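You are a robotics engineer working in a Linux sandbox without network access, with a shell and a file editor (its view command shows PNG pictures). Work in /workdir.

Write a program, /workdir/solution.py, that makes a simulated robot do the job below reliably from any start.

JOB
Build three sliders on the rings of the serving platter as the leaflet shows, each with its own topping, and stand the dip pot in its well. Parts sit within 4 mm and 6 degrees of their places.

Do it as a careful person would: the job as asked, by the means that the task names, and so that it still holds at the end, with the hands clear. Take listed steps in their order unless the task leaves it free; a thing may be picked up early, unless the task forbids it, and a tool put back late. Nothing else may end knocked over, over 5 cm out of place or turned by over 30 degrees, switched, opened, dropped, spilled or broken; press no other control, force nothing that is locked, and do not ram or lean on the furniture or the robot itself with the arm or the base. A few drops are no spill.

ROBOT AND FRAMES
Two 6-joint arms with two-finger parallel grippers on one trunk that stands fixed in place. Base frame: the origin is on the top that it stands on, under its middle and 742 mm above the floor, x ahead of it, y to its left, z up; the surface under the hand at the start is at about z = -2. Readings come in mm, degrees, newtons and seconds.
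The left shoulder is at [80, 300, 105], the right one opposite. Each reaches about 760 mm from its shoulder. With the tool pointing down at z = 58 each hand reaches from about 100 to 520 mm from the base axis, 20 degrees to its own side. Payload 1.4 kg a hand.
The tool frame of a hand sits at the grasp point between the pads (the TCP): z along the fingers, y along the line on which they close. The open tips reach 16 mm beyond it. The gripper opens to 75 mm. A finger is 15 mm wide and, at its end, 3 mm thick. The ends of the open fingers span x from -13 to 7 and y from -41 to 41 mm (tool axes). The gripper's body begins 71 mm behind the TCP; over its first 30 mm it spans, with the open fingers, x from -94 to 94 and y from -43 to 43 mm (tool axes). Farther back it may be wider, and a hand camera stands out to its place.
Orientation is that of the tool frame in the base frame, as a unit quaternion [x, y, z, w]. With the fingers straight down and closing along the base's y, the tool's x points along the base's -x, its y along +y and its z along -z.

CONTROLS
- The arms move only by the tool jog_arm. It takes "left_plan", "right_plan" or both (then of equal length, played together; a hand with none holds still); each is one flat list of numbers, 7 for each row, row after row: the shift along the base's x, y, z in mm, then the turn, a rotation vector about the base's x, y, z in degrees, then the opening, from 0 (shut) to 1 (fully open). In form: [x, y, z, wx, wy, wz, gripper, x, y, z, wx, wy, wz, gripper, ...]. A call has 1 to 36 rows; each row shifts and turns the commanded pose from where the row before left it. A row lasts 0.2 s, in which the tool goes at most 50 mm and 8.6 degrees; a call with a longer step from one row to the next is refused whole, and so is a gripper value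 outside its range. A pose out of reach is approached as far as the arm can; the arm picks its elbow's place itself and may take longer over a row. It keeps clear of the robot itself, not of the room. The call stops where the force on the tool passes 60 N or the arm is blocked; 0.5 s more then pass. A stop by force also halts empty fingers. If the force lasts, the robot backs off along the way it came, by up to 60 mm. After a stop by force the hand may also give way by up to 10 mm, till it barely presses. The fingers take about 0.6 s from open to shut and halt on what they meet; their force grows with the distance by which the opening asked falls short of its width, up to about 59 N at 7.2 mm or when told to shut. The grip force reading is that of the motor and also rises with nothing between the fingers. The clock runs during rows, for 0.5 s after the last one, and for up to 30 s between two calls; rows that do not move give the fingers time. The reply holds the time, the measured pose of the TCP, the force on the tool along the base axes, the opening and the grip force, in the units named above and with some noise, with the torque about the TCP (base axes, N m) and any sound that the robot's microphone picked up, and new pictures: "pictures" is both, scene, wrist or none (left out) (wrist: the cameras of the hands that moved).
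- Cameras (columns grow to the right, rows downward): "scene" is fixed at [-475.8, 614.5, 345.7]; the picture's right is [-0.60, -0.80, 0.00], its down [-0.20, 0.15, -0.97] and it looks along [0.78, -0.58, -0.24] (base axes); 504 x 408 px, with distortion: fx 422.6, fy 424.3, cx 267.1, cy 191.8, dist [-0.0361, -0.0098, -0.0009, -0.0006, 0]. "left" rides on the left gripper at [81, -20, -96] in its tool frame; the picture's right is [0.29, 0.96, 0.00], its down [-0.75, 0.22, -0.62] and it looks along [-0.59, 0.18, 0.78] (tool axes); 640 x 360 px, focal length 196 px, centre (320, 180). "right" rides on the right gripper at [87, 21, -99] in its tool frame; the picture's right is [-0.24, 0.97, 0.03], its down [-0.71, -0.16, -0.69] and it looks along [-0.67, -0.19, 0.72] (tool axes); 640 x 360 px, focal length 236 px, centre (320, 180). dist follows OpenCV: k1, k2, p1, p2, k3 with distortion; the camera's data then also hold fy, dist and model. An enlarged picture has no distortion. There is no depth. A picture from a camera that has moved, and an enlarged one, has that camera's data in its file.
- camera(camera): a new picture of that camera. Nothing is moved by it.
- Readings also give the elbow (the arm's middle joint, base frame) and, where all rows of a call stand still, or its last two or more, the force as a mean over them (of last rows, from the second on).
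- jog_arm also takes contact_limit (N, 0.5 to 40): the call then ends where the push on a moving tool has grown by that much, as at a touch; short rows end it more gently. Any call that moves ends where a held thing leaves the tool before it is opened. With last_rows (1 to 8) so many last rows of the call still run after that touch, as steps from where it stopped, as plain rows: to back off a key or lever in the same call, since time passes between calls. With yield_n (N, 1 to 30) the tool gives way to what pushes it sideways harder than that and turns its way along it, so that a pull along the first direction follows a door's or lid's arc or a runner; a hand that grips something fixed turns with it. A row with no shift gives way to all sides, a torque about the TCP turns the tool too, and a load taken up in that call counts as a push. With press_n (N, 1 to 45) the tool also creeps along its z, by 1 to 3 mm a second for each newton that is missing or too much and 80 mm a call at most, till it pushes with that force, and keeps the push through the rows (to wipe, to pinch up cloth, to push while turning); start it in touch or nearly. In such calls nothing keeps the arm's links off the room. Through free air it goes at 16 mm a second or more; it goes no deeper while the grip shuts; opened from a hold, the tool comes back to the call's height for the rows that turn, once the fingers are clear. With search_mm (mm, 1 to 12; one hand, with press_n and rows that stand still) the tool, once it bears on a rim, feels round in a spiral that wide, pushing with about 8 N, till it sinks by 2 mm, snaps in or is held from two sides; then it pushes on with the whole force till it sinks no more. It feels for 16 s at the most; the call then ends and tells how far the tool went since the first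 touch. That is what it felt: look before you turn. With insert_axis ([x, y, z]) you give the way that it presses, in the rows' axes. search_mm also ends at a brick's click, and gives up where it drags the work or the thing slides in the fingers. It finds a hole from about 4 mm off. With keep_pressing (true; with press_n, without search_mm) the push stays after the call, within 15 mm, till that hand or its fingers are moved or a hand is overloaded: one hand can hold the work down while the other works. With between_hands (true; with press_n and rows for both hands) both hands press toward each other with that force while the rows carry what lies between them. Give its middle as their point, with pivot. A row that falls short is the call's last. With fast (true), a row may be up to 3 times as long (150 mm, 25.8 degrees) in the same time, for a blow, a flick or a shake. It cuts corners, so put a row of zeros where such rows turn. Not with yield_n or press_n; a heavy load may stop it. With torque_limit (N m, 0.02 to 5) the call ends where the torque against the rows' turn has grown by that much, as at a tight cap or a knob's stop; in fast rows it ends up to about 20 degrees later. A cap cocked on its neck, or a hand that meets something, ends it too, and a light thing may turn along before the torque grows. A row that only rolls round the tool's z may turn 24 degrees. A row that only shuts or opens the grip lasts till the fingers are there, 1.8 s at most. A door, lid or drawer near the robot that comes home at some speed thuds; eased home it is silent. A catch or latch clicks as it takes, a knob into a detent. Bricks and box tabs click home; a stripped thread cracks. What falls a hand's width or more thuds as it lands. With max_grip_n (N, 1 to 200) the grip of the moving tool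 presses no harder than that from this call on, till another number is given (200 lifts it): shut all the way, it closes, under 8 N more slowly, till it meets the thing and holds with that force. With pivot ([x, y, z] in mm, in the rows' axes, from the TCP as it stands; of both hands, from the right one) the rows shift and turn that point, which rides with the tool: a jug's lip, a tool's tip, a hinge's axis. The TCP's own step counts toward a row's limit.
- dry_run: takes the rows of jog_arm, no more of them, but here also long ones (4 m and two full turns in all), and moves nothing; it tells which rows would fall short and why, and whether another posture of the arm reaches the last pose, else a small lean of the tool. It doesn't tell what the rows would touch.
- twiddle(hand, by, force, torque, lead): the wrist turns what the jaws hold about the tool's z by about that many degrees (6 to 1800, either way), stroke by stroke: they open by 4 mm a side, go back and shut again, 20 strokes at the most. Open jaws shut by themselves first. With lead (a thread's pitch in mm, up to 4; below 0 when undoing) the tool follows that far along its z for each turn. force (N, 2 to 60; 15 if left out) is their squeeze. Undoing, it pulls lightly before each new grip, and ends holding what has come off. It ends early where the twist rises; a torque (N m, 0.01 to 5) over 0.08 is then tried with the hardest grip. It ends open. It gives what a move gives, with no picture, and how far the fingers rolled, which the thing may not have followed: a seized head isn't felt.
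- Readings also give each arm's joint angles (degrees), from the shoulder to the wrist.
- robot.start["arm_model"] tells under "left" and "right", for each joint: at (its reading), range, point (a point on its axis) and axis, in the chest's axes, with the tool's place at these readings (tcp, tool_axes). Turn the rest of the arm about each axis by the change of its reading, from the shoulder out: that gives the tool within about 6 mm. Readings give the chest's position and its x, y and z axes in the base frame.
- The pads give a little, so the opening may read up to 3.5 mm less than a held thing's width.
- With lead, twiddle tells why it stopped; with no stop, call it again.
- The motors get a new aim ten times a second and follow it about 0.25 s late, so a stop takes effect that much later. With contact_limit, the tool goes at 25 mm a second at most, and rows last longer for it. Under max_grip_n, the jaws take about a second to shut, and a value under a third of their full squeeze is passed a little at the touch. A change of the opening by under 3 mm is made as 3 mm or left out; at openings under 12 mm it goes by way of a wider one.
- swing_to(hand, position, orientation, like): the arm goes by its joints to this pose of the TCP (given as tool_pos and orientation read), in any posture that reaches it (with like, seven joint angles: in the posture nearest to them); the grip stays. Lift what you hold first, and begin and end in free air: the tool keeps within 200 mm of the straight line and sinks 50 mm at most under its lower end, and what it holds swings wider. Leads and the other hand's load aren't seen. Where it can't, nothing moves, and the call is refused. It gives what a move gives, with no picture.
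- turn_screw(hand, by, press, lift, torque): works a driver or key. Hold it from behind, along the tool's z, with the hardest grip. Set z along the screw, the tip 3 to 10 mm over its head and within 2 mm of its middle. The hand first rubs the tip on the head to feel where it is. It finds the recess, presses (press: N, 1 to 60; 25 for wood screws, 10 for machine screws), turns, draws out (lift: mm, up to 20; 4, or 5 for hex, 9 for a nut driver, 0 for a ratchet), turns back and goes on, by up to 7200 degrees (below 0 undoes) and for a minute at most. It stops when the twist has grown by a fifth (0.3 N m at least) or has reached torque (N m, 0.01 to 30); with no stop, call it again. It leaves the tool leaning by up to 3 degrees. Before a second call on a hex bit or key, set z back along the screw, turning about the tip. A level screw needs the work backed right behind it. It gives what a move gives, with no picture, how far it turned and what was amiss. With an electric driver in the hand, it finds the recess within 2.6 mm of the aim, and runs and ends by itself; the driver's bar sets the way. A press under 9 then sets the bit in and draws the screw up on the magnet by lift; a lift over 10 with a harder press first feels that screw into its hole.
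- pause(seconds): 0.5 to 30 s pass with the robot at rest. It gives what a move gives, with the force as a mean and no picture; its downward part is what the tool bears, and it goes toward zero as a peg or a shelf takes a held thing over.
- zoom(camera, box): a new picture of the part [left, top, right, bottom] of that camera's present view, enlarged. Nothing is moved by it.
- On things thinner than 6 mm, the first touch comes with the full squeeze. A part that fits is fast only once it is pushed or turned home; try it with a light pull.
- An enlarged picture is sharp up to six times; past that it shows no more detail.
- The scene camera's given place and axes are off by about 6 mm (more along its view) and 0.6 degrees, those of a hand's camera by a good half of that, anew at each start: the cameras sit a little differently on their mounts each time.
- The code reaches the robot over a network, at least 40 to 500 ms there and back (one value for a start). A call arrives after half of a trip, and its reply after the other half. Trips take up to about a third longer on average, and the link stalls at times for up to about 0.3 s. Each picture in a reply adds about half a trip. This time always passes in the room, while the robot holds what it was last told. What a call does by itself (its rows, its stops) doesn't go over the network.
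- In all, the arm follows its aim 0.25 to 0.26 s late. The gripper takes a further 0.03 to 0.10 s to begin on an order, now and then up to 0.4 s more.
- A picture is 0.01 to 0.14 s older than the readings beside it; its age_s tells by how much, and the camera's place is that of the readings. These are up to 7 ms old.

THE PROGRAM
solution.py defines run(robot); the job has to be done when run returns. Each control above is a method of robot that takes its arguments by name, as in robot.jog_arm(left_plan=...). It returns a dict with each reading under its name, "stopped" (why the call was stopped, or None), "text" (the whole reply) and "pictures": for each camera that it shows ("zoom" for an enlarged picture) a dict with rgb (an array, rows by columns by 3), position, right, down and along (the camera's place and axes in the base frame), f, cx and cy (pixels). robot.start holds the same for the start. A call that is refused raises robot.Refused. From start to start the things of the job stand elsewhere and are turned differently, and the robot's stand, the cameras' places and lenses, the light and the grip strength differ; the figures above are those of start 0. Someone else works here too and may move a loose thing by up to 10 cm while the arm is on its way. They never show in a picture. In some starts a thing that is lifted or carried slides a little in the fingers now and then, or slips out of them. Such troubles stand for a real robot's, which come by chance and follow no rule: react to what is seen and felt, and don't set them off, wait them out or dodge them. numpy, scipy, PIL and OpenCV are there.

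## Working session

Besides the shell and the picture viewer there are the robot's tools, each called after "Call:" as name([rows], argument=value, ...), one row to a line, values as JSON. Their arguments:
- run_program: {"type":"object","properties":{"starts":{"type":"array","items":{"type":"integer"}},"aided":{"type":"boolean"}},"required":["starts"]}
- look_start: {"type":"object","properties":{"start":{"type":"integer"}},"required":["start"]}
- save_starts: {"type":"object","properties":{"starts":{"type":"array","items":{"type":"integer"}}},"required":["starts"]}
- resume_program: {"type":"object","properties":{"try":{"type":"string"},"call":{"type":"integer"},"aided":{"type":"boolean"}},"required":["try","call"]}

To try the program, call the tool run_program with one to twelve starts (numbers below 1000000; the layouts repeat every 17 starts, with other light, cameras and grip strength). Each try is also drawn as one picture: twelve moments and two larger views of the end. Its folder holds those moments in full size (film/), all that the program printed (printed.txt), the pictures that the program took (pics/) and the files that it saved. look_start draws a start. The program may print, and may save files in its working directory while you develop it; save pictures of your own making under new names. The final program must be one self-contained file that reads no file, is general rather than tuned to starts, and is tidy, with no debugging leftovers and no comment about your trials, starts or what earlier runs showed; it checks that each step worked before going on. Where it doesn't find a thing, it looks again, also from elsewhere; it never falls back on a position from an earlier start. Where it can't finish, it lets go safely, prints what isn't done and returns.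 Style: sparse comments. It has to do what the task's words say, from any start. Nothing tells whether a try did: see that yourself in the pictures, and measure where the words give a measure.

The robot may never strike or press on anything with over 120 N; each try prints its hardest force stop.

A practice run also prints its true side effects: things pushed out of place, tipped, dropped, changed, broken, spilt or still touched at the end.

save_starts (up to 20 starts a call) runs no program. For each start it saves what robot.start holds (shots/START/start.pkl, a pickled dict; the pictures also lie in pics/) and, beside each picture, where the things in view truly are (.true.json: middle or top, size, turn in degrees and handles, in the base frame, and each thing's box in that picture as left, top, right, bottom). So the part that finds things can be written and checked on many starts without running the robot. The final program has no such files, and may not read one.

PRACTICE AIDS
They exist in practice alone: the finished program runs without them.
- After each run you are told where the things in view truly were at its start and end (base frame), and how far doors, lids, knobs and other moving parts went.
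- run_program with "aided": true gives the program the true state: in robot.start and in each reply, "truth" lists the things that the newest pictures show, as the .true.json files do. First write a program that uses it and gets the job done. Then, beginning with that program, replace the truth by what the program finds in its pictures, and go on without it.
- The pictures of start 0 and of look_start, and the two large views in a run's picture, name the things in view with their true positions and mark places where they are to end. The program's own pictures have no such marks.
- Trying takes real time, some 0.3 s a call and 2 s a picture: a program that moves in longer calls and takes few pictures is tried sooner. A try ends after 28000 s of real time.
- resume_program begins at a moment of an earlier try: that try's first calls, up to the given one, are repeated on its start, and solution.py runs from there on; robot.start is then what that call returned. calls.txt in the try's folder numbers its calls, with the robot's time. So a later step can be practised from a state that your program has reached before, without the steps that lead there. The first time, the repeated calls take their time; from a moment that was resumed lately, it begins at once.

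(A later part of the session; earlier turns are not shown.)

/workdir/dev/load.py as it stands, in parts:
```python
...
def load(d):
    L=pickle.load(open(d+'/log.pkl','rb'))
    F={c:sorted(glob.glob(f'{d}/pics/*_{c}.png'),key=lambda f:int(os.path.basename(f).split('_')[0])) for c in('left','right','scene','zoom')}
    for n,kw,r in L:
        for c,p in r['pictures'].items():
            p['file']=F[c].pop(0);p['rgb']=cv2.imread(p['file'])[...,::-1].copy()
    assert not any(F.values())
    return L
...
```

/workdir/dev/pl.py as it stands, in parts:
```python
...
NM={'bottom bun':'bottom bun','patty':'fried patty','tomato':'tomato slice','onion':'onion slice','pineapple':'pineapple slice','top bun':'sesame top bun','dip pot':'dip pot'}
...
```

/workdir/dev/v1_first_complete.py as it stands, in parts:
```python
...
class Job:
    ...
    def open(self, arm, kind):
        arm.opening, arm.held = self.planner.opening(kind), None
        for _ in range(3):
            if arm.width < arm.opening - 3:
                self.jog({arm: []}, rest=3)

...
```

```bash
cd /workdir/dev; export OMP_NUM_THREADS=1 OPENBLAS_NUM_THREADS=1; cat > t33.py <<'E'
# true slides in the hand against the measured raw offsets
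import sys,pickle,re,numpy as np
from pl import NM
np.set_printoptions(precision=1,suppress=True,linewidth=200)
V=lambda s:np.array(s.split(),float)
for d in sys.argv[1:]:
    L=pickle.load(open(d+'/log.pkl','rb'));SN=pickle.load(open(d+'/snap.pkl','rb'))
    lines=[l for l in open(d+'/out.txt') if l.startswith('   held') or l.startswith('   slid')]
    ev=[]
    for l in lines:
        if 'slid' in l:ev[-1]+=' SLID'
        else:ev.append(l.strip())
    hs=[sn for sn in SN if sn['held'] and L[sn['call']][0]=='zoom'];assert len(hs)==len(ev),(d,len(hs),len(ev))
    groups=[]
    for sn,l in zip(hs,ev):
        i=[k for k,s in enumerate(SN) if s is sn][0]
        if not SN[i-1]['held']:groups.append([])
        T=[t for t in L[sn['call']][2]['truth'] if t['name']==NM[sn['held'][0]]]
        t=min(T,key=lambda t:np.linalg.norm(t['centre']-sn['hand_p']),default=None)
        if t:groups[-1].append((sn,(t['centre']-sn['hand_p'])@sn['hand_R'],t['tilt'],l))
    for g in groups:
        if g and (any('SLID' in x[3] for x in g) or max(np.linalg.norm(x[1]-g[0][1]) for x in g)>4.5):
            print(d.split('/')[-1],g[0][0]['n'],g[0][0]['held'][0],g[0][0]['arm'],'tilt %.0f'%np.degrees(np.arccos(-g[0][0]['hand_R'][2,2])))
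            for sn,p,tilt,l in g:print('     true',p-g[0][1],'t',tilt,re.sub(' +',' ',l[l.find('raw'):]))
E
python3 t33.py ../runs/02[345]_start{0,1,2,4,5,6,7,8,9,1[0-6]} 2>&1 | head -0; python3 t33.py $(ls -d ../runs/02[345]* | grep -v 025_start3) | cut -c1-120
```

```text
023_start5 15 dip pot right tilt 20
     true [0. 0. 0.] t 0 raw [-0.9 0.3 0.1] [ 0. 0.1 -0. ] [0.98, 0.98] 48.5
     true [-0.4 -0.   0.1] t 0 raw [ 0.3 -0. -0.2] [ 0. 0.2 -0. ] [0.96, 0.95] 48.5
     true [ 6.8 -8.9 -3.9] t 1 raw [-0.2 -0.3 0.6] [ 0.1 0.3 -0. ] [0.82, 0.81] 48.5
     true [ 7.3 -7.5 -2.2] t 1 raw [-0.2 -0.1 0.8] [ 0. 0.3 -0. ] [0.92, 0.87] 48.5
023_start5 27 bottom bun left tilt 1
     true [0. 0. 0.] t 0 raw [-1.4 0.1 1.7] [0. 0.1 0. ] [0.93, 0.94] 44.3
     true [0.3 0.5 0.6] t 0 raw [-0.2 -0.2 0.4] [0. 0.1 0. ] [0.94, 0.96] 44.3
     true [-9.8 17.9  1.9] t 1 raw [ 0.3 -0.2 -0.3] [0. 0.1 0. ] [1.0, 1.0] 44.3
     true [-9.4 18.3  2.2] t 0 raw [ 0.4 -0.2 -0.4] [0. 0.1 0. ] [1.0, 1.0] 44.3
023_start5 39 bottom bun left tilt 2
     true [0. 0. 0.] t 0 raw [-2.1 -0.1 2.8] [0.1 0.1 0. ] [0.97, 0.97] 48.7
     true [-0.9 -0.5 -0.2] t 0 raw [-0.1 -0.1 0.1] [0. 0.1 0. ] [0.96, 0.96] 48.7
     true [-10.2  18.3  -0. ] t 0 raw [ 0.5 -0. -0.9] [0. 0. 0.] [0.99, 0.99] 48.7
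     true [-10.8  18.3   0.6] t 0 raw [ 0.5 -0. -0.9] [0. 0.1 0. ] [1.0, 1.0] 48.7
023_start5 54 bottom bun left tilt 1
     true [0. 0. 0.] t 0 raw [-1.4 0.1 2. ] [0.1 0.1 0. ] [0.96, 1.0] 48.1
     true [-0.8  0.1  0.4] t 0 raw [-0.1 -0.1 0.1] [0. 0.1 0. ] [0.93, 1.0] 48.1
     true [-9.  17.7  0.1] t 0 raw [ 0.6 -0.2 -1.1] [0. 0.1 0. ] [0.99, 0.99] 48.1
     true [-9.7 17.2 -0.1] t 1 raw [ 0.6 -0.2 -1. ] [0. 0.1 0. ] [1.0, 1.0] 48.1
023_start5 66 patty left tilt 1
     true [0. 0. 0.] t 0 raw [-0.6 0.2 1.3] [ 0.1 -0.1 0. ] [1.0, 1.0] 52.3
     true [-0.5  0.4  0. ] t 0 raw [ 0.3 0. -0.5] [ 0. -0. 0.] [1.0, 1.0] 52.3
     true [ 0.1 12.3 -0.3] t 1 raw [ 0.9 -0.4 -1. ] [ 0. -0. 0.] [1.0, 1.0] 52.3
     true [-0.4 12.4  0.1] t 1 raw [ 1. -0.4 -1. ] [ 0. -0. 0.] [0.98, 1.0] 52.3
023_start5 78 patty left tilt 1
     true [0. 0. 0.] t 0 raw [-1.2 0.5 1.9] [ 0. -0. 0.] [1.0, 0.95] 53.1
     true [ 0.6 -0.3  0.4] t 0 raw [ 0.3 0. -0.4] [ 0. -0. 0.] [1.0, 1.0] 53.1
     true [-2.2 16.3  0.6] t 0 raw [ 0.9 -0.6 -0.4] [ 0. -0. 0.] [1.0, 1.0] 52.9
     true [-1.7 16.4  0.6] t 0 raw [ 0.9 -0.5 -0.3] [ 0. -0. 0.] [0.98, 0.98] 52.9
023_start5 90 patty left tilt 0
     true [0. 0. 0.] t 0 raw [-1.3 0. 1.6] [-0. 0. -0.] [0.96, 0.95] 52.5
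     true [ 0.1 -0.9  0.9] t 0 raw [-0.1 -0.2 0.1] [-0. 0. -0.] [0.98, 0.95] 52.5
     true [-11.   20.4  -0.1] t 1 raw [ 0.8 -0.2 -0.6] [0. 0. 0.] [0.98, 0.98] 52.5
     true [-10.9  20.1  -0.8] t 1 raw [ 0.9 -0.2 -0.7] [0. 0. 0.] [1.0, 1.0] 52.5
023_start5 102 tomato right tilt 9
     true [0. 0. 0.] t 0 raw [-2. -0. 2.4] [-0. -0. 0.] [0.96, 0.84] 42.8
     true [-0.2 -0.2  0.3] t 0 raw [ 0.1 0. -0. ] [ 0. -0. -0.] [0.93, 0.91] 42.8
     true [ 7.3 -7.  -1. ] t 1 raw [ 1.8 0. -2.1] [-0.1 0. 0. ] [1.0, 1.0] 42.8
     true [ 7.1 -7.7 -1.1] t 1 raw [ 1.9 -0. -2.1] [-0.1 0. 0. ] [1.0, 1.0] 42.8
023_start5 114 onion right tilt 9
     true [0. 0. 0.] t 0 raw [-1.5 -0.1 1.5] [-0.1 -0. 0. ] [1.0, 1.0] 47.0
     true [ 1.  -0.2  0.1] t 0 raw [-0.1 0. 0.1] [-0. -0. 0.] [1.0, 1.0] 47.0
     true [  6.6 -10.   -1.6] t 1 raw [ 0.1 0. -0.7] [-0. 0.1 0. ] [0.96, 0.97] 47.0
     true [ 6.1 -9.9 -1. ] t 1 raw [ 0.1 0.1 -0.6] [-0.1 0.1 0. ] [1.0, 1.0] 47.0
023_start5 148 top bun left tilt 9
     true [0. 0. 0.] t 0 raw [ 0.6 -0.4 -0.9] [-0. -0. 0.] [0.96, 0.95] 48.7
     true [ 0.4 -0.9  1.1] t 0 raw [-0.1 -0.2 -0.3] [ 0. 0. -0.] [0.94, 0.81] 48.7
     true [ 2.2 14.2  0.4] t 1 raw [ 0.2 0.2 -0. ] [ 0. 0.1 -0. ] [0.98, 1.0] 48.7
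     true [ 2.  13.4  0.5] t 0 raw [ 1.1 -0. -1.7] [-0. -0. 0.] [0.98, 0.96] 48.7
023_start5 160 top bun right tilt 10
     true [0. 0. 0.] t 0 raw [-0.8 2.1 1.6] [-14.2 -0.9 2.6] [0.84, 0.95] 48.7
     true [0.7 0.3 0.8] t 0 raw [ 0.3 -1.7 -1.3] [ 0. -0. -0.] [0.98, 0.96] 48.7 SLID
     true [ 5.1 -7.4 -0.6] t 0 raw [ 0.7 -0.4 -0.8] [ 0. 0. -0.] [0.98, 0.98] 48.7
     true [ 5.2 -6.9 -0. ] t 1 raw [ 1.2 -0.5 -1.2] [ 0. 0. -0.] [0.93, 0.87] 48.7
024_start2 15 dip pot right tilt 1
     true [0. 0. 0.] t 0 raw [ 0.8 0.5 -1.2] [-0. 0.1 -0. ] [0.99, 0.99] 49.0
     true [-0.4  0.2  0.1] t 0 raw [ 0. 0. -0.] [-0. 0.1 -0. ] [1.0, 1.0] 49.0
     true [ 6.2  6.3 -2.6] t 1 raw [-0.1 0. 0. ] [0.1 0. 0. ] [1.0, 1.0] 49.0
     true [ 6.7  6.4 -3. ] t 1 raw [-0.1 0. 0.1] [0.1 0. 0. ] [1.0, 1.0] 49.0
024_start2 37 bottom bun right tilt 1
     true [0. 0. 0.] t 0 raw [ 0.1 0.4 -0.3] [0. 0.1 0. ] [0.99, 0.99] 52.1
     true [-0.2  0.3  1.5] t 0 raw [0.1 0.1 0.2] [ 0. 0.1 -0. ] [0.94, 0.94] 52.4
     true [1.9 6.7 6.6] t 2 raw [1.2 0.2 5.2] [ 0.1 -0.1 0. ] [1.0, 1.0] 52.4 SLID
     true [1.4 7.1 7.1] t 2 raw [-0.1 -0. 0.2] [ 0.1 -0.1 0. ] [0.99, 0.99] 52.4
024_start2 61 bottom bun right tilt 28
     true [0. 0. 0.] t 0 raw [-4. -0.1 2.7] [ 0. 0. -0.] [0.9, 0.86] 43.7
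     true [-0.1  0.4  1.2] t 0 raw [ 3.7 1.4 -5.4] [-1.4 2.3 0.7] [0.82, 0.94] 43.7 SLID
     true [ 2.2 -2.6 -0.7] t 2 raw [ 0.2 -0.3 0.4] [-0. -0. 0.] [0.97, 0.88] 43.7
     true [ 2.2 -2.1 -1.2] t 3 raw [ 0.5 0. -0.2] [-0. 0. 0.] [0.96, 0.97] 43.7
024_start2 145 onion right tilt 1
     true [0. 0. 0.] t 0 raw [-2.5 0.1 0.4] [-0.1 -0. -0. ] [1.0, 1.0] 48.4
     true [-0.   0.7  0.4] t 0 raw [ 0.1 0. -0.1] [-0. -0. -0.] [1.0, 1.0] 48.4
     true [ 2.6  8.9 -0.5] t 0 raw [1.3 0.1 0.6] [ 0. -0.1 0. ] [0.99, 0.99] 48.0 SLID
     true [ 2.9  8.9 -0.5] t 1 raw [ 0.1 -0. -0.1] [ 0. -0.1 0. ] [0.98, 0.98] 48.0
024_start2 169 pineapple right tilt 1
     true [0. 0. 0.] t 0 raw [-1.1 -0. 1.1] [-0. 0. -0.] [0.99, 0.99] 53.0
     true [-0.5  0.   0. ] t 1 raw [ 0.1 0.2 -0. ] [ 0. 0. -0.] [1.0, 0.99] 53.0
     true [-0.   4.9 -0.6] t 0 raw [ 0.9 0.3 -1. ] [-0. 0. -0.] [1.0, 0.99] 53.0
     true [ 0.4  4.2 -1.1] t 1 raw [ 0.9 0.3 -1. ] [0. 0. 0.] [0.94, 0.9] 53.0
024_start2 181 top bun right tilt 0
     true [0. 0. 0.] t 0 raw [-1.2 -0.1 1.1] [-0. 0. -0.] [0.96, 0.98] 44.6
     true [ 0.5 -0.8  0.2] t 0 raw [ 0.2 0.1 -0.3] [-0. 0. -0.] [0.96, 0.98] 44.6
     true [ 0.1  1.3 -1.4] t 1 raw [ 3.1 1. -3.2] [ 0. -0. 0.] [0.98, 0.98] 44.6 SLID
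     true [ 0.8  1.2 -1.1] t 1 raw [-0.1 -0.1 0.5] [-0. -0. 0.] [0.96, 0.94] 44.6
024_start2 205 top bun right tilt 10
     true [0. 0. 0.] t 0 raw [-0.6 -0.3 0.7] [-0. 0. 0.] [0.85, 0.93] 49.3
     true [-0.1  1.3  0.5] t 0 raw [ 2.4 0.7 -2.2] [-0. -0. 0.] [0.93, 0.95] 49.3
     true [-1.1  6.3 -0.4] t 1 raw [ 2.8 1. -3. ] [ 0. 0. -0.] [0.98, 1.0] 49.3
     true [-1.1  6.  -1.3] t 1 raw [ 3.4 1.1 -3.7] [ 0. 0. -0.] [1.0, 0.94] 49.3 SLID
024_start4 15 dip pot left tilt 10
     true [0. 0. 0.] t 0 raw [-1.3 -0.3 -0.4] [ 0.1 0.1 -0. ] [0.89, 0.89] 50.4
     true [ 0.5 -0.  -0.1] t 0 raw [ 0.3 -0. -0.3] [ 0.1 0.2 -0. ] [0.98, 0.98] 50.4
     true [-1.2 -7.4 -1.5] t 1 raw [ 0.2 -0.1 -0.3] [ 0.1 0.1 -0. ] [1.0, 1.0] 50.4
     true [-1.  -6.6 -1.3] t 0 raw [ 0.1 -0. -0.3] [ 0.1 0.1 -0. ] [1.0, 1.0] 50.4
024_start4 39 bottom bun left tilt 1
     true [0. 0. 0.] t 0 raw [-1.7 -0.2 1.4] [-0. 0.1 -0. ] [1.0, 1.0] 49.0
     true [0.4 0.1 0.3] t 0 raw [-0.1 -0. 0.1] [-0. 0.1 -0. ] [1.0, 1.0] 49.0
     true [ 0.  -6.8 -0.2] t 1 raw [ 0. 0. -0.1] [-0. 0. -0.] [0.94, 0.93] 49.0
     true [ 0.1 -7.2  0.7] t 0 raw [-0. 0. 0.] [-0.1 0. -0. ] [0.97, 0.96] 49.0
024_start4 51 bottom bun left tilt 1
     true [0. 0. 0.] t 0 raw [-0.7 0. 0.9] [0.1 0. 0. ] [1.0, 1.0] 52.4
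     true [-0.6 -0.5  0.2] t 0 raw [-0. -0.1 -0. ] [0.1 0. 0. ] [1.0, 1.0] 52.4
     true [ 0.2 -6.9 -1. ] t 0 raw [ 0.1 -0. -0.2] [ 0. -0. 0.] [0.87, 0.85] 52.4
     true [ 1.  -7.3 -0.8] t 0 raw [ 0. -0.1 -0.2] [ 0. -0.1 0. ] [0.91, 0.91] 52.4
024_start4 87 patty left tilt 9
     true [0. 0. 0.] t 0 raw [-0.2 0.2 0.7] [ 0. -0. -0.] [1.0, 1.0] 54.6
     true [-0.1  0.4  0.8] t 0 raw [ 0.3 -0.1 -0.3] [-0. -0. 0.] [1.0, 1.0] 54.6
     true [-2.1 -5.1  1. ] t 0 raw [ 0.5 -0.3 -0.8] [-0. -0. 0.] [1.0, 1.0] 54.6
     true [-2.7 -5.8  1. ] t 0 raw [ 0.7 -0.4 -0.9] [-0. 0. 0.] [1.0, 1.0] 54.6
024_start4 99 patty left tilt 10
     true [0. 0. 0.] t 0 raw [ 0.3 0.2 -0.1] [ 0. 0. -0.] [1.0, 0.91] 54.6
     true [ 0.8 -0.7  1.2] t 1 raw [-0. 0. 0.1] [ 0. 0. -0.] [1.0, 1.0] 54.6
     true [-1.1 -5.2 -0.4] t 1 raw [ 0.2 -0.2 -0.4] [-0. -0. 0.] [1.0, 1.0] 54.6
     true [-1.3 -6.  -0.3] t 1 raw [ 0.4 -0.3 -0.6] [ 0. 0. -0.] [1.0, 1.0] 54.6
024_start4 111 patty left tilt 1
     true [0. 0. 0.] t 0 raw [-0. -0.1 -0.1] [ 0. -0. 0.] [0.98, 1.0] 54.9
     true [-0.6  0.8  0.6] t 0 raw [ 0. -0. 0.] [-0. 0. -0.] [1.0, 1.0] 54.9
     true [ 5.2 -9.  -0.6] t 1 raw [ 0.7 -0.2 -0.6] [-0. -0. -0.] [1.0, 1.0] 54.9
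     true [ 5.4 -9.1 -0.8] t 1 raw [ 0.8 -0.2 -0.7] [-0. 0. 0.] [1.0, 1.0] 54.9
024_start4 123 pineapple left tilt 28
     true [0. 0. 0.] t 0 raw [-0.3 -0.2 0.7] [-0.1 -0. 0. ] [0.99, 0.99] 53.5
     true [1.1 0.6 0.6] t 1 raw [ 0. -0.1 -0.1] [-0.1 -0. 0. ] [1.0, 0.99] 53.5
     true [ 1.8  4.1 -2.8] t 0 raw [ 0. -0. -0.1] [-0.1 0.1 0. ] [0.98, 0.99] 53.5
     true [ 2.2  4.4 -2.7] t 1 raw [ 0. -0.1 -0.1] [-0.1 0.1 0. ] [1.0, 1.0] 53.5
024_start4 135 onion right tilt 9
     true [0. 0. 0.] t 0 raw [-0.7 0.1 0.6] [ 0.1 -0. -0. ] [1.0, 1.0] 49.0
     true [-0.1 -0.5  0.3] t 0 raw [-0.1 0. 0.3] [ 0.1 -0. -0. ] [1.0, 1.0] 49.0
     true [-3.5  6.9 -0.4] t 0 raw [ 0.3 0.1 -1. ] [ 0.1 -0. -0. ] [1.0, 1.0] 49.0
     true [-3.9  7.2  0.6] t 1 raw [ 0.1 0.1 -0.6] [ 0.1 0. -0. ] [1.0, 0.97] 49.0
024_start4 147 tomato left tilt 9
     true [0. 0. 0.] t 0 raw [-1.4 -0.3 1.3] [ 0. -0.1 -0. ] [0.97, 0.97] 49.0
     true [ 0.4 -0.4  0.2] t 0 raw [-1.4 0.3 1.4] [ 0.1 0. -0. ] [1.0, 1.0] 49.0
     true [-1.7 -6.7  1.4] t 1 raw [ 0.4 -0. -0.3] [ 0. -0.1 -0. ] [0.76, 0.75] 49.0
     true [-2.5 -7.2  1.4] t 1 raw [ 0.6 0.1 -0.5] [ 0.1 -0.1 -0. ] [0.75, 0.75] 49.0
024_start4 161 top bun right tilt 28
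     true [0. 0. 0.] t 0 raw [-1.5 0.1 1.4] [-0. -0. 0.] [1.0, 0.89] 49.3
     true [ 0.2 -0.3  0.6] t 0 raw [ 0.3 0.2 -0.4] [ 0. 0. -0.] [1.0, 1.0] 49.3
     true [-4.3 -0.3  2.2] t 0 raw [ 1. 0.2 -1. ] [-0. 0. 0.] [1.0, 1.0] 49.3
     true [-3.9  1.1  2.7] t 1 raw [ 4.5 0.7 -4.3] [-0. -0. 0.] [0.95, 0.98] 49.3 SLID
024_start4 185 top bun right tilt 10
     true [0. 0. 0.] t 0 raw [-1.5 1.2 2.9] [-9.2 -5.8 1.6] [0.77, 0.91] 52.6
     true [ 0.5 -0.6  0.6] t 0 raw [ 1. -1. -1.9] [ 0. -0. -0.] [0.95, 0.93] 52.6 SLID
     true [-1.9  5.8 -0.3] t 1 raw [ 1.5 0.1 -1.5] [ 0. -0. -0.] [1.0, 1.0] 52.6
     true [-3.   6.2 -0.9] t 1 raw [ 2.2 0.3 -2.1] [ 0. -0. -0.] [0.91, 0.98] 52.6
024_start4 209 top bun right tilt 10
     true [0. 0. 0.] t 0 raw [ 0.8 0.7 -1.4] [-0. -0. 0.] [0.98, 0.88] 50.1
     true [-0.6 -0.3  0.9] t 0 raw [-0.1 -0.1 -0. ] [-0. -0. 0.] [0.96, 0.85] 50.1
     true [ 1.7 12.2 -2.3] t 1 raw [ 0.6 0.2 -0.7] [ 0. 0. -0.] [1.0, 1.0] 50.1
     true [ 1.2 12.4 -1.4] t 0 raw [ 0.9 0.1 -1. ] [ 0. 0. -0.] [1.0, 1.0] 50.1
024_start6 15 dip pot right tilt 10
     true [0. 0. 0.] t 0 raw [-0.7 0.4 0.9] [-0. 0.1 0. ] [0.93, 0.92] 50.8
     true [ 0.1 -0.3  0.4] t 0 raw [ 0.1 0. -0. ] [-0. 0.1 0. ] [0.94, 0.95] 50.8
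     true [-3.7  4.4  0.7] t 1 raw [-0. 0.1 -0. ] [-0.1 0. 0. ] [0.92, 0.92] 50.8
     true [-3.7  4.8  0.6] t 1 raw [-0.1 -0. 0.2] [-0. 0.1 0. ] [0.97, 0.96] 50.8
024_start6 27 bottom bun right tilt 1
     true [0. 0. 0.] t 0 raw [-0.5 0.4 0.7] [0. 0.1 0. ] [0.98, 1.0] 45.6
     true [-0.1 -0.1  0.2] t 0 raw [-0.2 0. 0.4] [0. 0.1 0. ] [0.97, 0.97] 45.6
     true [-5.4  8.1  0.1] t 1 raw [ 0.1 0. -0.1] [0. 0.1 0. ] [1.0, 1.0] 45.6
     true [-5.8  8.6  0.2] t 1 raw [ 0.1 0.1 -0.1] [0. 0.1 0. ] [1.0, 1.0] 45.6
024_start6 39 bottom bun left tilt 1
     true [0. 0. 0.] t 0 raw [-1.4 0.2 1.6] [0.1 0.1 0. ] [0.96, 0.97] 45.1
     true [-0.6  0.5 -0.3] t 1 raw [-0.2 0. 0.2] [0.1 0.1 0. ] [1.0, 1.0] 45.1
     true [-0.5 -7.5  0. ] t 0 raw [ 0.7 -0.1 -1. ] [0. 0.1 0. ] [0.93, 0.95] 45.1
     true [-1.5 -6.9  0.5] t 1 raw [ 0.6 -0.1 -0.9] [0.1 0.1 0. ] [1.0, 1.0] 45.1
024_start6 51 bottom bun left tilt 1
     true [0. 0. 0.] t 0 raw [-1.1 -0.5 0.2] [3.8 0.9 0.1] [0.87, 1.0] 41.6
     true [-1.2 -0.9 -0.4] t 0 raw [-1.5 1.6 2. ] [0. 0.1 0. ] [0.93, 0.87] 41.6 SLID
     true [-3.2 -6.  -1.1] t 1 raw [ 0.6 -0.2 -0.7] [0. 0.1 0. ] [0.9, 0.9] 41.6
     true [-2.6 -5.9 -1.2] t 1 raw [ 1.4 -0.5 -2.3] [0. 0.1 0. ] [0.9, 0.96] 41.6
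024_start6 63 patty left tilt 1
     true [0. 0. 0.] t 0 raw [-0.9 -0. 0.4] [0. 0. 0.] [0.96, 0.95] 55.4
     true [-0.2 -0.3  0.1] t 0 raw [-0.1 0.1 0.3] [0. 0.1 0. ] [1.0, 0.96] 55.4
     true [-3.5 -5.1 -0.6] t 1 raw [-0.4 -0.1 0.4] [0. 0. 0.] [1.0, 1.0] 55.4
     true [-3.4 -4.8 -0.1] t 1 raw [-0.4 -0.1 0.4] [0. 0. 0.] [1.0, 1.0] 55.4
024_start6 75 patty left tilt 0
     true [0. 0. 0.] t 0 raw [-2. 0.1 1.2] [ 0. -0. 0.] [1.0, 0.98] 55.4
     true [-0.7  0.4  0.5] t 1 raw [ 0.1 -0.2 -0.1] [0. 0. 0.] [0.98, 0.97] 55.4
     true [ -0.9 -10.2  -0.8] t 1 raw [ 0.4 -0.6 -0.7] [ 0.1 -0. 0. ] [1.0, 1.0] 55.4
     true [ -0.6 -10.8  -0.6] t 1 raw [ 0.3 -0.6 -0.5] [0.1 0. 0. ] [1.0, 1.0] 55.4
024_start6 87 patty left tilt 10
     true [0. 0. 0.] t 0 raw [-1.2 0.3 0.6] [ 0. -0. -0.] [1.0, 1.0] 55.3
     true [0.7 0.5 0.5] t 0 raw [ 0.3 -0. -0.7] [-0. -0.1 0. ] [1.0, 1.0] 55.3
     true [-3.3 -3.6  0.8] t 0 raw [ 0.6 -0.3 -1. ] [ 0. -0. -0.] [0.98, 0.98] 55.3
     true [-2.7 -4.4  1. ] t 1 raw [ 0.6 -0.4 -1.1] [ 0. -0. -0.] [1.0, 1.0] 55.3
024_start6 99 tomato left tilt 1
     true [0. 0. 0.] t 0 raw [-0.6 0.3 1.5] [0. 0. 0.] [0.97, 0.89] 46.5
     true [-0.1 -0.4 -0.2] t 1 raw [ 0.2 -0. -0. ] [0.1 0.1 0. ] [1.0, 0.99] 46.5
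     true [-3.1 -6.4 -0.7] t 0 raw [ 2. -0.4 -1.8] [-0.1 -0.1 -0. ] [0.78, 0.82] 46.5
024_start6 134 onion right tilt 1
     true [0. 0. 0.] t 0 raw [-0.1 0.2 0.7] [-0. -0.1 0. ] [1.0, 1.0] 48.4
     true [-0.9 -0.  -0.1] t 1 raw [ 0.1 -0. -0.1] [ 0. -0.1 0. ] [1.0, 1.0] 48.4
     true [-2.   8.9 -0.2] t 1 raw [ 0.2 0.1 -0.5] [0. 0. 0.] [1.0, 1.0] 48.4
     true [-2.7  8.4 -0.1] t 1 raw [ 0.1 0.1 -0.5] [0. 0. 0.] [0.99, 1.0] 48.4
024_start6 158 top bun right tilt 9
     true [0. 0. 0.] t 0 raw [ 0.6 0.7 -0.6] [-0. -0. 0.] [0.96, 0.96] 43.5
     true [ 0.1 -0.2  0.6] t 0 raw [-0.6 -0. 0.5] [ 0. -0. 0.] [0.94, 1.0] 43.5
     true [-2.5  6.5 -0.3] t 0 raw [ 0.2 0. -0.2] [-0. 0. 0.] [0.96, 0.98] 43.5
     true [-2.4  5.9  0.2] t 0 raw [ 0.3 0. -0.1] [-0. 0. -0.] [0.94, 0.96] 43.5
024_start6 170 top bun left tilt 10
     true [0. 0. 0.] t 0 raw [-0.6 -0.6 -0.4] [-0. -0. -0.] [0.94, 0.94] 43.3
     true [-0.4  0.2  0.8] t 0 raw [-0.7 0.4 0.7] [ 0. -0. -0.] [0.98, 1.0] 43.3
     true [-4.3 -3.8  0.2] t 1 raw [-0.3 0.3 0.2] [0. 0. 0.] [0.96, 0.98] 43.3
     true [-4.8 -3.7  0.1] t 0 raw [-0.3 0.3 0.3] [ 0. 0. -0.] [1.0, 0.92] 43.3
024_start6 182 top bun right tilt 10
     true [0. 0. 0.] t 0 raw [-0. 0.4 -0.7] [-0. 0. -0.] [0.94, 0.87] 42.1
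     true [ 0.3 -0.5  0.8] t 0 raw [-0.9 -0.5 2. ] [0. 0. 0.] [0.91, 0.91] 42.1
     true [ 3.7 11.6 -1.5] t 1 raw [ 0.5 0.1 -0.5] [-0. 0. -0.] [0.98, 0.98] 42.1
     true [ 2.7 11.8 -1.1] t 1 raw [ 0.7 0. -0.7] [-0. 0.1 -0. ] [0.98, 0.98] 42.1
024_start7 124 tomato right tilt 0
     true [0. 0. 0.] t 0 raw [ 0.4 -0. 1.7] [ 3.1 4.2 -0. ] [0.83, 0.93] 38.0
     true [-0.3  1.   0.5] t 0 raw [-1.7 -0.2 2.3] [0. 0.1 0. ] [0.9, 0.9] 38.0
< truncated lines 213-439 >
....2 -0.2 -1.3] [ 0. 0. -0.] [0.98, 0.96] 47.4
025_start11 161 top bun right tilt 28
     true [0. 0. 0.] t 0 raw [-1.4 0.5 1.2] [-0. -0. 0.] [0.91, 0.9] 45.4
     true [ 0.5 -1.2  0.3] t 0 raw [-2.1 -0.6 4.3] [ 0. 0.1 -0. ] [0.96, 0.93] 45.4 SLID
     true [-0.5  8.3 -1.4] t 1 raw [ 2.7 0.4 -5.3] [ 0. -0. -0.] [1.0, 1.0] 45.4 SLID
     true [-0.9  9.6 -1. ] t 0 raw [ 0.4 -0. -0.5] [ 0. -0. -0.] [1.0, 1.0] 45.4
025_start12 27 bottom bun left tilt 2
     true [0. 0. 0.] t 0 raw [-0.3 -0.3 -0.2] [0. 0.1 0. ] [1.0, 1.0] 50.4
     true [ 0.1  0.6 -0. ] t 1 raw [ 0. -0.2 -0.2] [0. 0.1 0. ] [1.0, 1.0] 50.4
     true [ 6.4 -6.  -0.7] t 1 raw [ 0.4 -0.3 -0.9] [0. 0. 0.] [0.88, 0.88] 50.4
     true [ 6.1 -5.9 -0.1] t 1 raw [ 0.5 -0.2 -0.9] [-0. 0. 0.] [1.0, 1.0] 50.4
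025_start12 39 bottom bun left tilt 1
     true [0. 0. 0.] t 0 raw [ 0.4 -0.4 -0.3] [0. 0. 0.] [0.97, 0.96] 50.0
     true [-1.   0.3  0.6] t 1 raw [-0.3 0. 0.4] [-0. 0. 0.] [1.0, 1.0] 50.0
     true [ 1.8 -5.8 -1.1] t 0 raw [-0. 0. -0.2] [-0. -0. -0.] [1.0, 0.99] 50.0
     true [ 1.5 -5.8 -0.4] t 0 raw [ 0. 0. -0.2] [-0. 0. -0.] [1.0, 0.99] 50.0
025_start12 63 patty left tilt 1
     true [0. 0. 0.] t 1 raw [-1.8 0.2 -0.2] [-0. -0. 0.] [0.93, 0.93] 55.2
     true [-2.8  0.6 18.9] t 0 raw [-4.7 1.4 21. ] [ 2.9 -3. 0.1] [0.98] 44.8 SLID
025_start12 70 patty left tilt 1
     true [0. 0. 0.] t 1 raw [-1.1 0.1 0.8] [ 0. -0. 0.] [0.93, 0.92] 55.2
     true [-0.8 -0.9  0.4] t 2 raw [ 0.2 0.1 -0.4] [-0. -0. -0.] [1.0, 0.98] 55.2
     true [-2.5 -4.3  0.6] t 2 raw [ 0.4 -0.5 -0.9] [ 0. -0. 0.] [0.98, 1.0] 55.2
     true [-2.  -4.3  0.3] t 2 raw [ 0.5 -0.3 -0.8] [-0. -0. -0.] [1.0, 1.0] 55.2
025_start12 94 patty left tilt 1
     true [0. 0. 0.] t 0 raw [-1.3 0.4 0.6] [-0. -0. -0.] [1.0, 0.94] 54.8
     true [-0.2 -0.3  0.5] t 0 raw [ 0.1 -0.2 -0. ] [-0. -0. -0.] [1.0, 1.0] 54.8
     true [ 1.6 -5.5 -0. ] t 0 raw [ 0.6 -0.8 -1.2] [ 0. -0. 0.] [1.0, 1.0] 54.8
     true [ 1.3 -5.7 -0.5] t 1 raw [ 0.9 -0.9 -1.7] [ 0.1 -0. 0. ] [1.0, 0.98] 54.8
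025_start12 166 top bun right tilt 10
     true [0. 0. 0.] t 0 raw [-0. 0.3 0.4] [-0. 0. 0.] [0.98, 0.98] 50.4
     true [ 0.4 -0.8 -0.2] t 0 raw [-0. 0.1 -0.1] [-0. 0. 0.] [1.0, 0.96] 50.4
     true [0.3 0.6 0.2] t 0 raw [-0.3 -0. 0.3] [-0. 0. 0.] [1.0, 0.95] 50.4
     true [ 2.1 -0.2  8.2] t 0 raw [ 1.4 -0.2 8.8] [-0. -0. 0.] [0.95, 1.0] 48.4 SLID
025_start13 81 patty left tilt 10
     true [0. 0. 0.] t 0 raw [-1. -0.2 0.5] [-0. 0. 0.] [1.0, 1.0] 55.2
     true [0.7 0.2 0.3] t 0 raw [-0.2 0.1 0.3] [ 0. 0. -0.] [0.93, 0.91] 55.2
     true [-1.7 -5.8  0.7] t 1 raw [ 0.7 -0.7 -1.3] [ 0.1 -0. -0. ] [0.93, 0.96] 55.2
     true [-1.8 -6.5  0.1] t 1 raw [ 1.6 -0.2 -2.9] [ 0. -0. -0.] [0.96, 0.96] 55.2
025_start13 117 tomato left tilt 0
     true [0. 0. 0.] t 0 raw [-1.3 0.1 1.5] [ 0. -0.1 0. ] [0.97, 0.97] 37.8
     true [-0.8  1.4  1.2] t 0 raw [ 0.2 -0. -0.1] [ 0. -0.1 0. ] [1.0, 0.97] 37.4
     true [-1.3 -5.4  0.4] t 1 raw [ 0.5 -0.2 -0.9] [ 2.2 1.5 -0. ] [0.78, 0.96] 37.4
     true [-0.9 -6.1  1. ] t 0 raw [ 1.1 -0.3 -1.1] [ 0. -0.1 -0. ] [0.79, 0.8] 37.4
025_start13 165 top bun left tilt 0
     true [0. 0. 0.] t 0 raw [-0.9 0.5 4.5] [-0. -0. -0.] [0.82, 0.78] 50.5
     true [-0.5 -0.2  1.1] t 0 raw [ 1.3 -0.7 -3. ] [ 0. -0. 0.] [0.95, 0.79] 50.5
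     true [ 1.6 -0.6  0.8] t 0 raw [ 2.1 -0.6 -5.3] [ 0. -0. 0.] [1.0, 1.0] 50.5 SLID
     true [ 0.7 -0.2  0.6] t 0 raw [ 0.5 -0.3 -0.1] [-0. -0. -0.] [0.94, 0.95] 50.5
025_start13 189 top bun left tilt 1
     true [0. 0. 0.] t 0 raw [-1.8 0.6 3.3] [-0. 0. -0.] [0.92, 0.86] 50.1
     true [-0.3  0.1  1.2] t 0 raw [ 2.3 -0.8 -1.8] [ 0. -0. 0.] [0.96, 0.84] 50.1
     true [2.1 1.  0.4] t 0 raw [ 3.2 -0.7 -3.5] [-0. -0. -0.] [0.98, 0.82] 50.1 SLID
     true [2.2 0.9 0. ] t 1 raw [-0. -0.1 -0. ] [-0. -0. -0.] [0.98, 0.88] 50.1
025_start14 69 bottom bun left tilt 1
     true [0. 0. 0.] t 0 raw [-1.9 -0.1 1.8] [0. 0.1 0. ] [0.99, 0.99] 54.0
     true [ 0.1 -0.2  0.1] t 0 raw [-0.1 -0. 0.3] [0. 0.1 0. ] [0.93, 0.93] 54.0
     true [ 7.1  5.4 -0.9] t 0 raw [ 0.4 -0.1 -0.6] [0. 0.1 0. ] [1.0, 1.0] 54.0
     true [ 7.2  5.5 -1. ] t 1 raw [ 0.4 -0.1 -0.5] [0. 0.1 0. ] [1.0, 1.0] 54.0
025_start14 105 patty left tilt 10
     true [0. 0. 0.] t 0 raw [-0.1 -0.4 1. ] [ 0. 0.1 -0. ] [1.0, 1.0] 58.1
     true [-0.4 -0.2  0.5] t 0 raw [ 0. -0. -0.1] [-0. 0.1 0. ] [1.0, 1.0] 58.1
     true [ 7.7  6.  -1.6] t 1 raw [-0. 0.1 0.1] [-0. 0. 0.] [0.98, 0.98] 58.1
     true [ 6.9  6.7 -2. ] t 1 raw [ 0.5 0.2 -0.3] [-0. 0. 0.] [1.0, 0.98] 58.1
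025_start14 117 tomato right tilt 19
     true [0. 0. 0.] t 0 raw [ 1.4 0.3 -1.1] [ 0.1 -0.1 -0. ] [0.85, 0.79] 44.6
     true [-0.5 -1.3 -0.3] t 0 raw [-0.3 0.1 0.3] [ 0.1 -0.1 -0. ] [0.86, 0.78] 44.6
     true [-2.  -9.4  1.1] t 1 raw [0. 0.1 0.1] [ 0. -0. -0.] [0.97, 0.97] 44.6
     true [-3.2 -8.2  1.8] t 2 raw [ 0.1 0.1 -0.1] [ 0.1 0. -0. ] [0.96, 0.96] 44.6
025_start14 141 onion right tilt 10
     true [0. 0. 0.] t 1 raw [-0.9 0.2 1. ] [-0.1 -0.1 0. ] [1.0, 1.0] 51.8
     true [ 0.3 -0.1  0.3] t 1 raw [ 0.1 0. -0.1] [-0.1 -0. 0. ] [1.0, 1.0] 51.8
     true [-9.  -9.8  1.9] t 1 raw [-0.1 0.1 -0.2] [-0.1 0.1 0. ] [0.99, 0.97] 51.8
     true [ -9.  -10.    2.5] t 2 raw [-0.1 0.1 -0.1] [-0.1 0.1 0. ] [1.0, 0.97] 51.8
025_start14 165 pineapple right tilt 1
     true [0. 0. 0.] t 0 raw [-0.7 -0.1 0.9] [-0.1 0. -0. ] [1.0, 1.0] 56.7
     true [-0.4 -0.1  0.9] t 0 raw [ 0.6 0.2 -0.5] [-0. -0. -0.] [1.0, 1.0] 56.7
     true [ -5.5 -11.2  -0.3] t 0 raw [ 0.5 0.3 -0.6] [0. 0. 0.] [0.87, 0.87] 56.7
     true [ -5.5 -11.5  -0.4] t 1 raw [ 0.5 0.2 -0.7] [ 0. -0. 0.] [0.9, 0.89] 56.7
025_start14 177 top bun right tilt 28
     true [0. 0. 0.] t 0 raw [ 0.1 -0.6 0.6] [ 0.1 0. -0. ] [0.91, 0.91] 54.0
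     true [0.6 1.  0.6] t 0 raw [-0.1 -0.1 0. ] [ 0. -0. -0.] [0.95, 0.97] 54.0
     true [-8.1 -8.4  4.8] t 0 raw [ 1. 1.2 -2.2] [-0. 0.1 -0. ] [1.0, 1.0] 54.0
     true [-9.1 -8.5  4.8] t 1 raw [ 1.2 1.3 -2.4] [ 0. 0.1 -0. ] [1.0, 0.98] 54.0
025_start14 189 top bun right tilt 10
     true [0. 0. 0.] t 0 raw [ 0.6 0.7 -0.7] [-0. 0. -0.] [1.0, 1.0] 53.5
     true [-0.2  0.3  1.2] t 0 raw [-0.1 0.1 0. ] [ 0. 0. -0.] [0.98, 0.95] 53.5
     true [ -4.2 -12.2   1.2] t 1 raw [ 0.5 0.2 -0.6] [ 0. 0. -0.] [0.95, 0.95] 53.5
     true [ -4.4 -11.6   0.8] t 1 raw [ 0.6 0.4 -0.7] [ 0. 0. -0.] [1.0, 0.96] 53.5
025_start14 201 top bun right tilt 10
     true [0. 0. 0.] t 0 raw [0.9 0.6 0.1] [ 0. -0. -0.] [0.93, 0.93] 54.8
     true [0.5 0.2 0.8] t 0 raw [ 0. -0. -0.] [ 0. -0. -0.] [0.96, 0.95] 54.8
     true [-6.5 -9.1  2.1] t 1 raw [ 0.2 0. -0.4] [ 0. 0. -0.] [0.98, 0.96] 54.8
     true [-8.1 -8.6  2. ] t 1 raw [ 0.2 0.1 -0.1] [-0. 0. 0.] [0.98, 0.95] 54.8
025_start15 15 dip pot left tilt 10
     true [0. 0. 0.] t 0 raw [ 0.5 -0.5 -1.1] [-0. 0.2 0. ] [0.95, 0.95] 50.6
     true [ 0.1 -0.4  0.5] t 0 raw [-0.1 -0.1 0.2] [ 0. 0.1 -0. ] [0.99, 0.99] 50.6
     true [ -0.9 -16.9   0.2] t 1 raw [-0.2 -0. 0.2] [-0. 0.1 0. ] [1.0, 1.0] 50.6
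     true [  0.6 -17.2  -0.2] t 1 raw [-0.2 -0. 0.2] [-0. 0.1 0. ] [1.0, 1.0] 50.6
025_start15 39 bottom bun left tilt 1
     true [0. 0. 0.] t 0 raw [-1.2 -0. 1.4] [0. 0.1 0. ] [1.0, 0.99] 55.9
     true [-1.1 -0.3  0.8] t 0 raw [-0.1 -0. 0.2] [0. 0.1 0. ] [1.0, 0.99] 55.9
     true [  8.  -13.4   0.6] t 0 raw [ 0.2 -0.1 -0.3] [0. 0. 0.] [1.0, 1.0] 55.9
     true [  8.4 -13.3   0.1] t 1 raw [ 0.2 -0. -0.3] [0. 0. 0.] [1.0, 1.0] 55.9
025_start15 63 patty left tilt 1
     true [0. 0. 0.] t 0 raw [-0.7 -0.2 0. ] [ 0. -0. 0.] [0.84, 0.88] 56.1
     true [-0.5 -0.1 -0. ] t 1 raw [ 0. 0.2 -0.2] [-0. -0. -0.] [0.93, 0.95] 56.1
     true [ 1.2 -8.2  0.1] t 0 raw [ 0.1 -0.3 -0.4] [ 0. -0. 0.] [0.96, 0.98] 56.1
     true [ 1.4 -8.5 -0.3] t 0 raw [ 0.1 -0.2 -0.1] [-0. -0. 0.] [0.96, 0.98] 56.1
025_start15 75 patty left tilt 1
     true [0. 0. 0.] t 0 raw [-0.7 0.4 0.6] [ 0. -0. 0.] [0.95, 0.95] 55.7
     true [-0.6  0.6  1.2] t 0 raw [ 0.1 -0. -0.1] [ 0. -0. 0.] [0.98, 0.98] 55.7
     true [ 2.8 -5.6 -0.5] t 0 raw [ 0.2 -0.5 -0.1] [-0. -0. -0.] [1.0, 0.98] 55.7
     true [ 3.  -6.  -0.5] t 0 raw [ 0.2 -0.4 -0. ] [ 0. -0. -0.] [0.96, 0.98] 55.7
025_start15 87 patty left tilt 1
     true [0. 0. 0.] t 0 raw [-1.9 -0.1 0. ] [-0. 0. -0.] [0.95, 0.93] 55.9
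     true [-1.7  0.4  0.6] t 0 raw [-0.2 0.1 0.2] [0. 0. 0.] [0.96, 1.0] 55.9
     true [11.1 -4.9 -0.8] t 1 raw [ 0.6 -0.1 -0.3] [-0. 0. -0.] [1.0, 1.0] 55.9
     true [11.3 -5.2  0.1] t 0 raw [ 0.4 0.1 -0.1] [-0. -0. -0.] [1.0, 1.0] 55.9
025_start15 99 tomato left tilt 1
     true [0. 0. 0.] t 0 raw [-1.3 0.2 1.6] [-0. -0. 0.] [1.0, 1.0] 46.2
     true [-0.3 -0.6  1.3] t 0 raw [-0. -0. 0.1] [-0. 0. 0.] [1.0, 1.0] 46.2
     true [ 6.5 -7.3  0. ] t 0 raw [ 0.2 -0.2 -0.3] [-0. 0. -0.] [0.99, 0.93] 46.2
     true [ 6.3 -7.4  0.6] t 1 raw [ 0.5 -0.4 -0.7] [ 0. -0. 0.] [1.0, 0.84] 46.2
025_start15 111 onion right tilt 28
     true [0. 0. 0.] t 0 raw [ 0.7 0.1 -1.5] [ 0.1 -0.1 -0.1] [0.99, 1.0] 49.1
     true [0.5 0.7 0.4] t 0 raw [-0.1 0. 0.2] [ 0.1 -0.2 -0.1] [1.0, 1.0] 49.1
     true [-8.3  3.6  2. ] t 1 raw [ 1. 0.7 -2.7] [-0. -0.2 0. ] [1.0, 1.0] 49.1
     true [-8.2  2.9  2.8] t 1 raw [ 0.8 0.8 -2.3] [-0.1 -0.1 0.1] [0.99, 0.98] 49.1
025_start15 135 top bun right tilt 19
     true [0. 0. 0.] t 0 raw [-0.2 0.8 -0.4] [-0. -0. 0.] [0.88, 0.93] 51.3
     true [0.5 1.2 0.8] t 0 raw [-0.4 -0.3 0.2] [ 0. -0. -0.] [0.95, 0.96] 51.3
     true [-4.1 -1.1 -0.1] t 1 raw [ 0.8 -0.6 -1.2] [-0. 0. 0.] [0.98, 0.98] 51.3
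     true [-4.7 -1.   0.1] t 1 raw [ 0.9 -0.3 -1.2] [-0. 0. 0.] [0.96, 0.96] 51.3
025_start15 161 top bun right tilt 28
     true [0. 0. 0.] t 0 raw [-1.6 0.1 2.1] [-0. 0. 0.] [0.97, 0.86] 55.7
     true [ 0.5 -0.4  0.6] t 0 raw [ 0. 0.3 -0. ] [-0. 0. 0.] [0.95, 0.85] 55.7
     true [-9.9  6.2  4.3] t 1 raw [ 1.5 0.5 -3.6] [-0. -0. 0.] [1.0, 0.98] 55.7
     true [-10.9   5.6   3.9] t 0 raw [ 1.6 0.3 -3.6] [-0. 0. 0.] [0.96, 0.95] 55.7
025_start16 15 dip pot right tilt 20
     true [0. 0. 0.] t 0 raw [-1.3 0.1 0.2] [-0. 0.4 0. ] [0.87, 0.87] 51.8
     true [0.6 0.6 1.1] t 0 raw [ 0. -0.1 0. ] [-0. 0.4 0. ] [0.88, 0.88] 51.8
     true [ 3.4 -4.9 -0.9] t 1 raw [ 0.1 0.3 -0.6] [-0.1 0.2 0. ] [0.83, 0.83] 51.8
     true [ 4.  -5.  -0.1] t 0 raw [-0.1 -0.1 -0.1] [-0. 0.3 0. ] [0.82, 0.86] 51.8
025_start16 27 bottom bun left tilt 9
     true [0. 0. 0.] t 0 raw [-1.8 -0.5 2.3] [-0.1 0.2 0. ] [0.99, 0.99] 51.1
     true [0.1 0.2 0. ] t 1 raw [-0.1 -0.1 0.1] [-0.1 0.1 0. ] [0.97, 0.97] 51.1
     true [ 3.4 18.7  0.9] t 1 raw [ 0.3 -0.2 -0.5] [-0.1 0.2 0. ] [1.0, 1.0] 51.1
     true [ 3.9 19.   1.2] t 0 raw [ 0.3 -0.2 -0.5] [-0.1 0.2 0. ] [1.0, 0.99] 51.1
025_start16 51 bottom bun left tilt 1
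     true [0. 0. 0.] t 0 raw [-1.1 -0.3 1.6] [-0. 0.2 0. ] [1.0, 0.99] 50.0
     true [-0.4 -0.4  0. ] t 0 raw [-0.4 -0.1 0.4] [0. 0.1 0. ] [0.93, 0.94] 50.0
     true [-0.9 20.5 -0.4] t 0 raw [ 0.5 -0.2 -0.9] [-0. 0.1 0. ] [1.0, 0.99] 50.0
     true [-0.4 20.6 -0.3] t 0 raw [ 0.5 -0.2 -0.9] [-0. 0.1 0. ] [1.0, 1.0] 50.0
025_start16 63 bottom bun left tilt 1
     true [0. 0. 0.] t 0 raw [-2.6 -1.3 3.7] [ 0.1 -0.1 0. ] [1.0, 1.0] 59.2
     true [ 1.3  1.6 19.2] t 0 raw [ 2.6 0.9 17.1] [ 0.8 1.2 -0. ] [1.0] 44.1 SLID
025_start16 71 bottom bun left tilt 1
     true [0. 0. 0.] t 0 raw [-3.2 -1.3 4.1] [ 0.1 -0.1 0. ] [1.0, 1.0] 59.0
     true [-0.6  1.7 20.2] t 0 raw [ 2.4 0.9 17.9] [0.7 1.1 0. ] [1.0] 42.8 SLID
025_start16 79 bottom bun left tilt 1
     true [0. 0. 0.] t 0 raw [-3. -1.3 3.9] [ 0.1 -0.1 0. ] [1.0, 1.0] 58.9
     true [0.4 1.2 3.7] t 7 raw [ 0. -0. 5.] [10.9 -2.4 0.2] [0.71, 1.0] 55.1 SLID
     true [ 7.1 12.8  5.3] t 4 raw [ 0. 0. -0.] [-0. -0. -0.] [0.99, 1.0] 55.1
     true [ 6.8 12.5  5.4] t 4 raw [ 0.4 0.1 -0.4] [-0. -0. -0.] [0.99, 0.99] 55.1
025_start16 91 patty left tilt 1
     true [0. 0. 0.] t 0 raw [-2.1 0. 1.1] [ 0. 0. -0.] [0.98, 0.97] 56.0
     true [ 0.  -0.2  0.4] t 0 raw [-0. 0.1 -0. ] [ 0. 0. -0.] [0.97, 0.98] 56.0
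     true [ 6.9 12.8 -0.6] t 0 raw [ 0.1 -0.1 -0.4] [ 0. -0. 0.] [1.0, 1.0] 56.0
     true [ 7.1 12.  -0.5] t 0 raw [ 0.1 -0.2 -0.4] [0. 0. 0.] [1.0, 1.0] 56.0
025_start16 103 patty left tilt 1
     true [0. 0. 0.] t 0 raw [-1. -0.1 1.4] [ 0. -0. 0.] [0.95, 1.0] 56.2
     true [0.2 0.2 0.1] t 1 raw [ 0.4 -0.3 -1. ] [ 0.1 -0. 0. ] [0.96, 1.0] 56.2
     true [ 4.1 15.4 -0.4] t 0 raw [ 0.8 -0.5 -0.7] [ 0. -0. 0.] [1.0, 1.0] 56.2
     true [ 4.  15.  -0.5] t 0 raw [ 0.9 -0.5 -0.8] [0. 0. 0.] [0.98, 0.98] 56.2
025_start16 115 patty left tilt 10
     true [0. 0. 0.] t 0 raw [-0.6 -0.3 1.2] [ 0. 0. -0.] [1.0, 1.0] 55.4
     true [ 0.8 -0.4  0.4] t 0 raw [-0. 0. -0.2] [ 0. 0. -0.] [1.0, 0.98] 55.4
     true [-3.3 20.7  1.1] t 1 raw [ 0. -0. -0.4] [ 0. -0. -0.] [1.0, 0.95] 55.4
     true [-4.1 20.6  1.1] t 1 raw [ 0.7 -0.5 -1.6] [ 0. -0. -0.] [1.0, 0.98] 55.4
025_start16 127 pineapple left tilt 19
     true [0. 0. 0.] t 0 raw [-1.7 -0.3 1.8] [ 0. -0. -0.] [1.0, 1.0] 54.7
     true [ 0.1 -0.1  0.5] t 0 raw [-0.3 -0.1 0.3] [-0.1 -0. 0. ] [1.0, 0.97] 54.7
     true [-5.  -5.   2.7] t 1 raw [ 0.2 -0. -0. ] [ 0.1 0.1 -0. ] [0.99, 0.97] 54.7
     true [-5.  -4.8  2.2] t 0 raw [0.1 0. 0. ] [ 0.1 0.1 -0. ] [0.99, 0.99] 54.7
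025_start16 139 onion right tilt 1
     true [0. 0. 0.] t 1 raw [-1.7 0.2 1. ] [-0.1 -0.1 0. ] [1.0, 1.0] 49.9
     true [-0.7 -0.  -0.3] t 1 raw [ 0.1 -0. -0.1] [-0. -0.1 0. ] [1.0, 1.0] 49.9
     true [  0.5 -19.1   0.5] t 0 raw [-0. 0. -0.4] [-0. 0. -0.] [1.0, 1.0] 49.9
     true [  0.3 -18.8   0. ] t 1 raw [-0. 0. -0.6] [-0. -0. 0.] [1.0, 1.0] 49.9
025_start16 151 tomato right tilt 1
     true [0. 0. 0.] t 0 raw [ 1.1 -0. 1.4] [ 0.1 -0. 0. ] [1.0, 0.94] 46.3
     true [-0.   0.1 -0.1] t 0 raw [0. 0. 0.1] [0.1 0. 0. ] [1.0, 1.0] 46.3
     true [ 7.6 -8.9 -0.3] t 0 raw [ 0.8 0.3 -0.7] [ 0.1 -0. 0. ] [1.0, 1.0] 46.3
     true [ 8.  -9.3 -1. ] t 1 raw [ 0.9 0.3 -0.7] [ 0.1 -0.1 0. ] [0.94, 0.97] 46.3
025_start16 163 top bun right tilt 1
     true [0. 0. 0.] t 0 raw [0. 0.5 0.6] [ 0. -0.1 0. ] [0.98, 0.95] 55.6
     true [0.4 0.  0.5] t 0 raw [-0.3 -0.2 0. ] [ 0. -0. 0.] [0.98, 0.96] 55.6
     true [  8.1 -11.7  -0.3] t 0 raw [ 1.2 -0.2 -0.9] [-0. -0. -0.] [0.91, 0.95] 55.6
     true [  7.6 -11.1  -0.8] t 0 raw [ 0.8 0.2 -0.4] [-0. -0. -0.] [0.96, 0.93] 55.6
025_start16 181 top bun left tilt 9
     true [0. 0. 0.] t 0 raw [ 0.3 -0.6 -0. ] [-0. -0. 0.] [0.96, 0.96] 54.2
     true [0.5 0.3 0. ] t 0 raw [-1.2 0.6 1.1] [ 0. -0. -0.] [1.0, 0.93] 54.2
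     true [ 5.9 12.  -1.6] t 0 raw [-0.2 0.2 0. ] [ 0. -0. -0.] [0.98, 1.0] 54.2
     true [ 5.7 11.5 -1.4] t 0 raw [ 0.3 0.1 -0.3] [ 0. 0. -0.] [0.93, 0.96] 54.2
025_start16 193 top bun right tilt 20
     true [0. 0. 0.] t 0 raw [-0.1 0.3 -0.2] [ 0. 0. -0.] [0.93, 0.93] 53.1
     true [ 0.4  0.9 -0.3] t 0 raw [ 0.1 -0.1 -0.1] [-0. 0.1 0. ] [1.0, 1.0] 53.1
     true [-3.2  1.9  0.8] t 0 raw [ 0.3 -0.1 -0.2] [-0. 0. 0.] [0.93, 0.93] 53.1
     true [-3.1  3.4  2.3] t 1 raw [ 0.6 -0.1 -0.4] [-0. 0. 0.] [1.0, 0.98] 53.1
```

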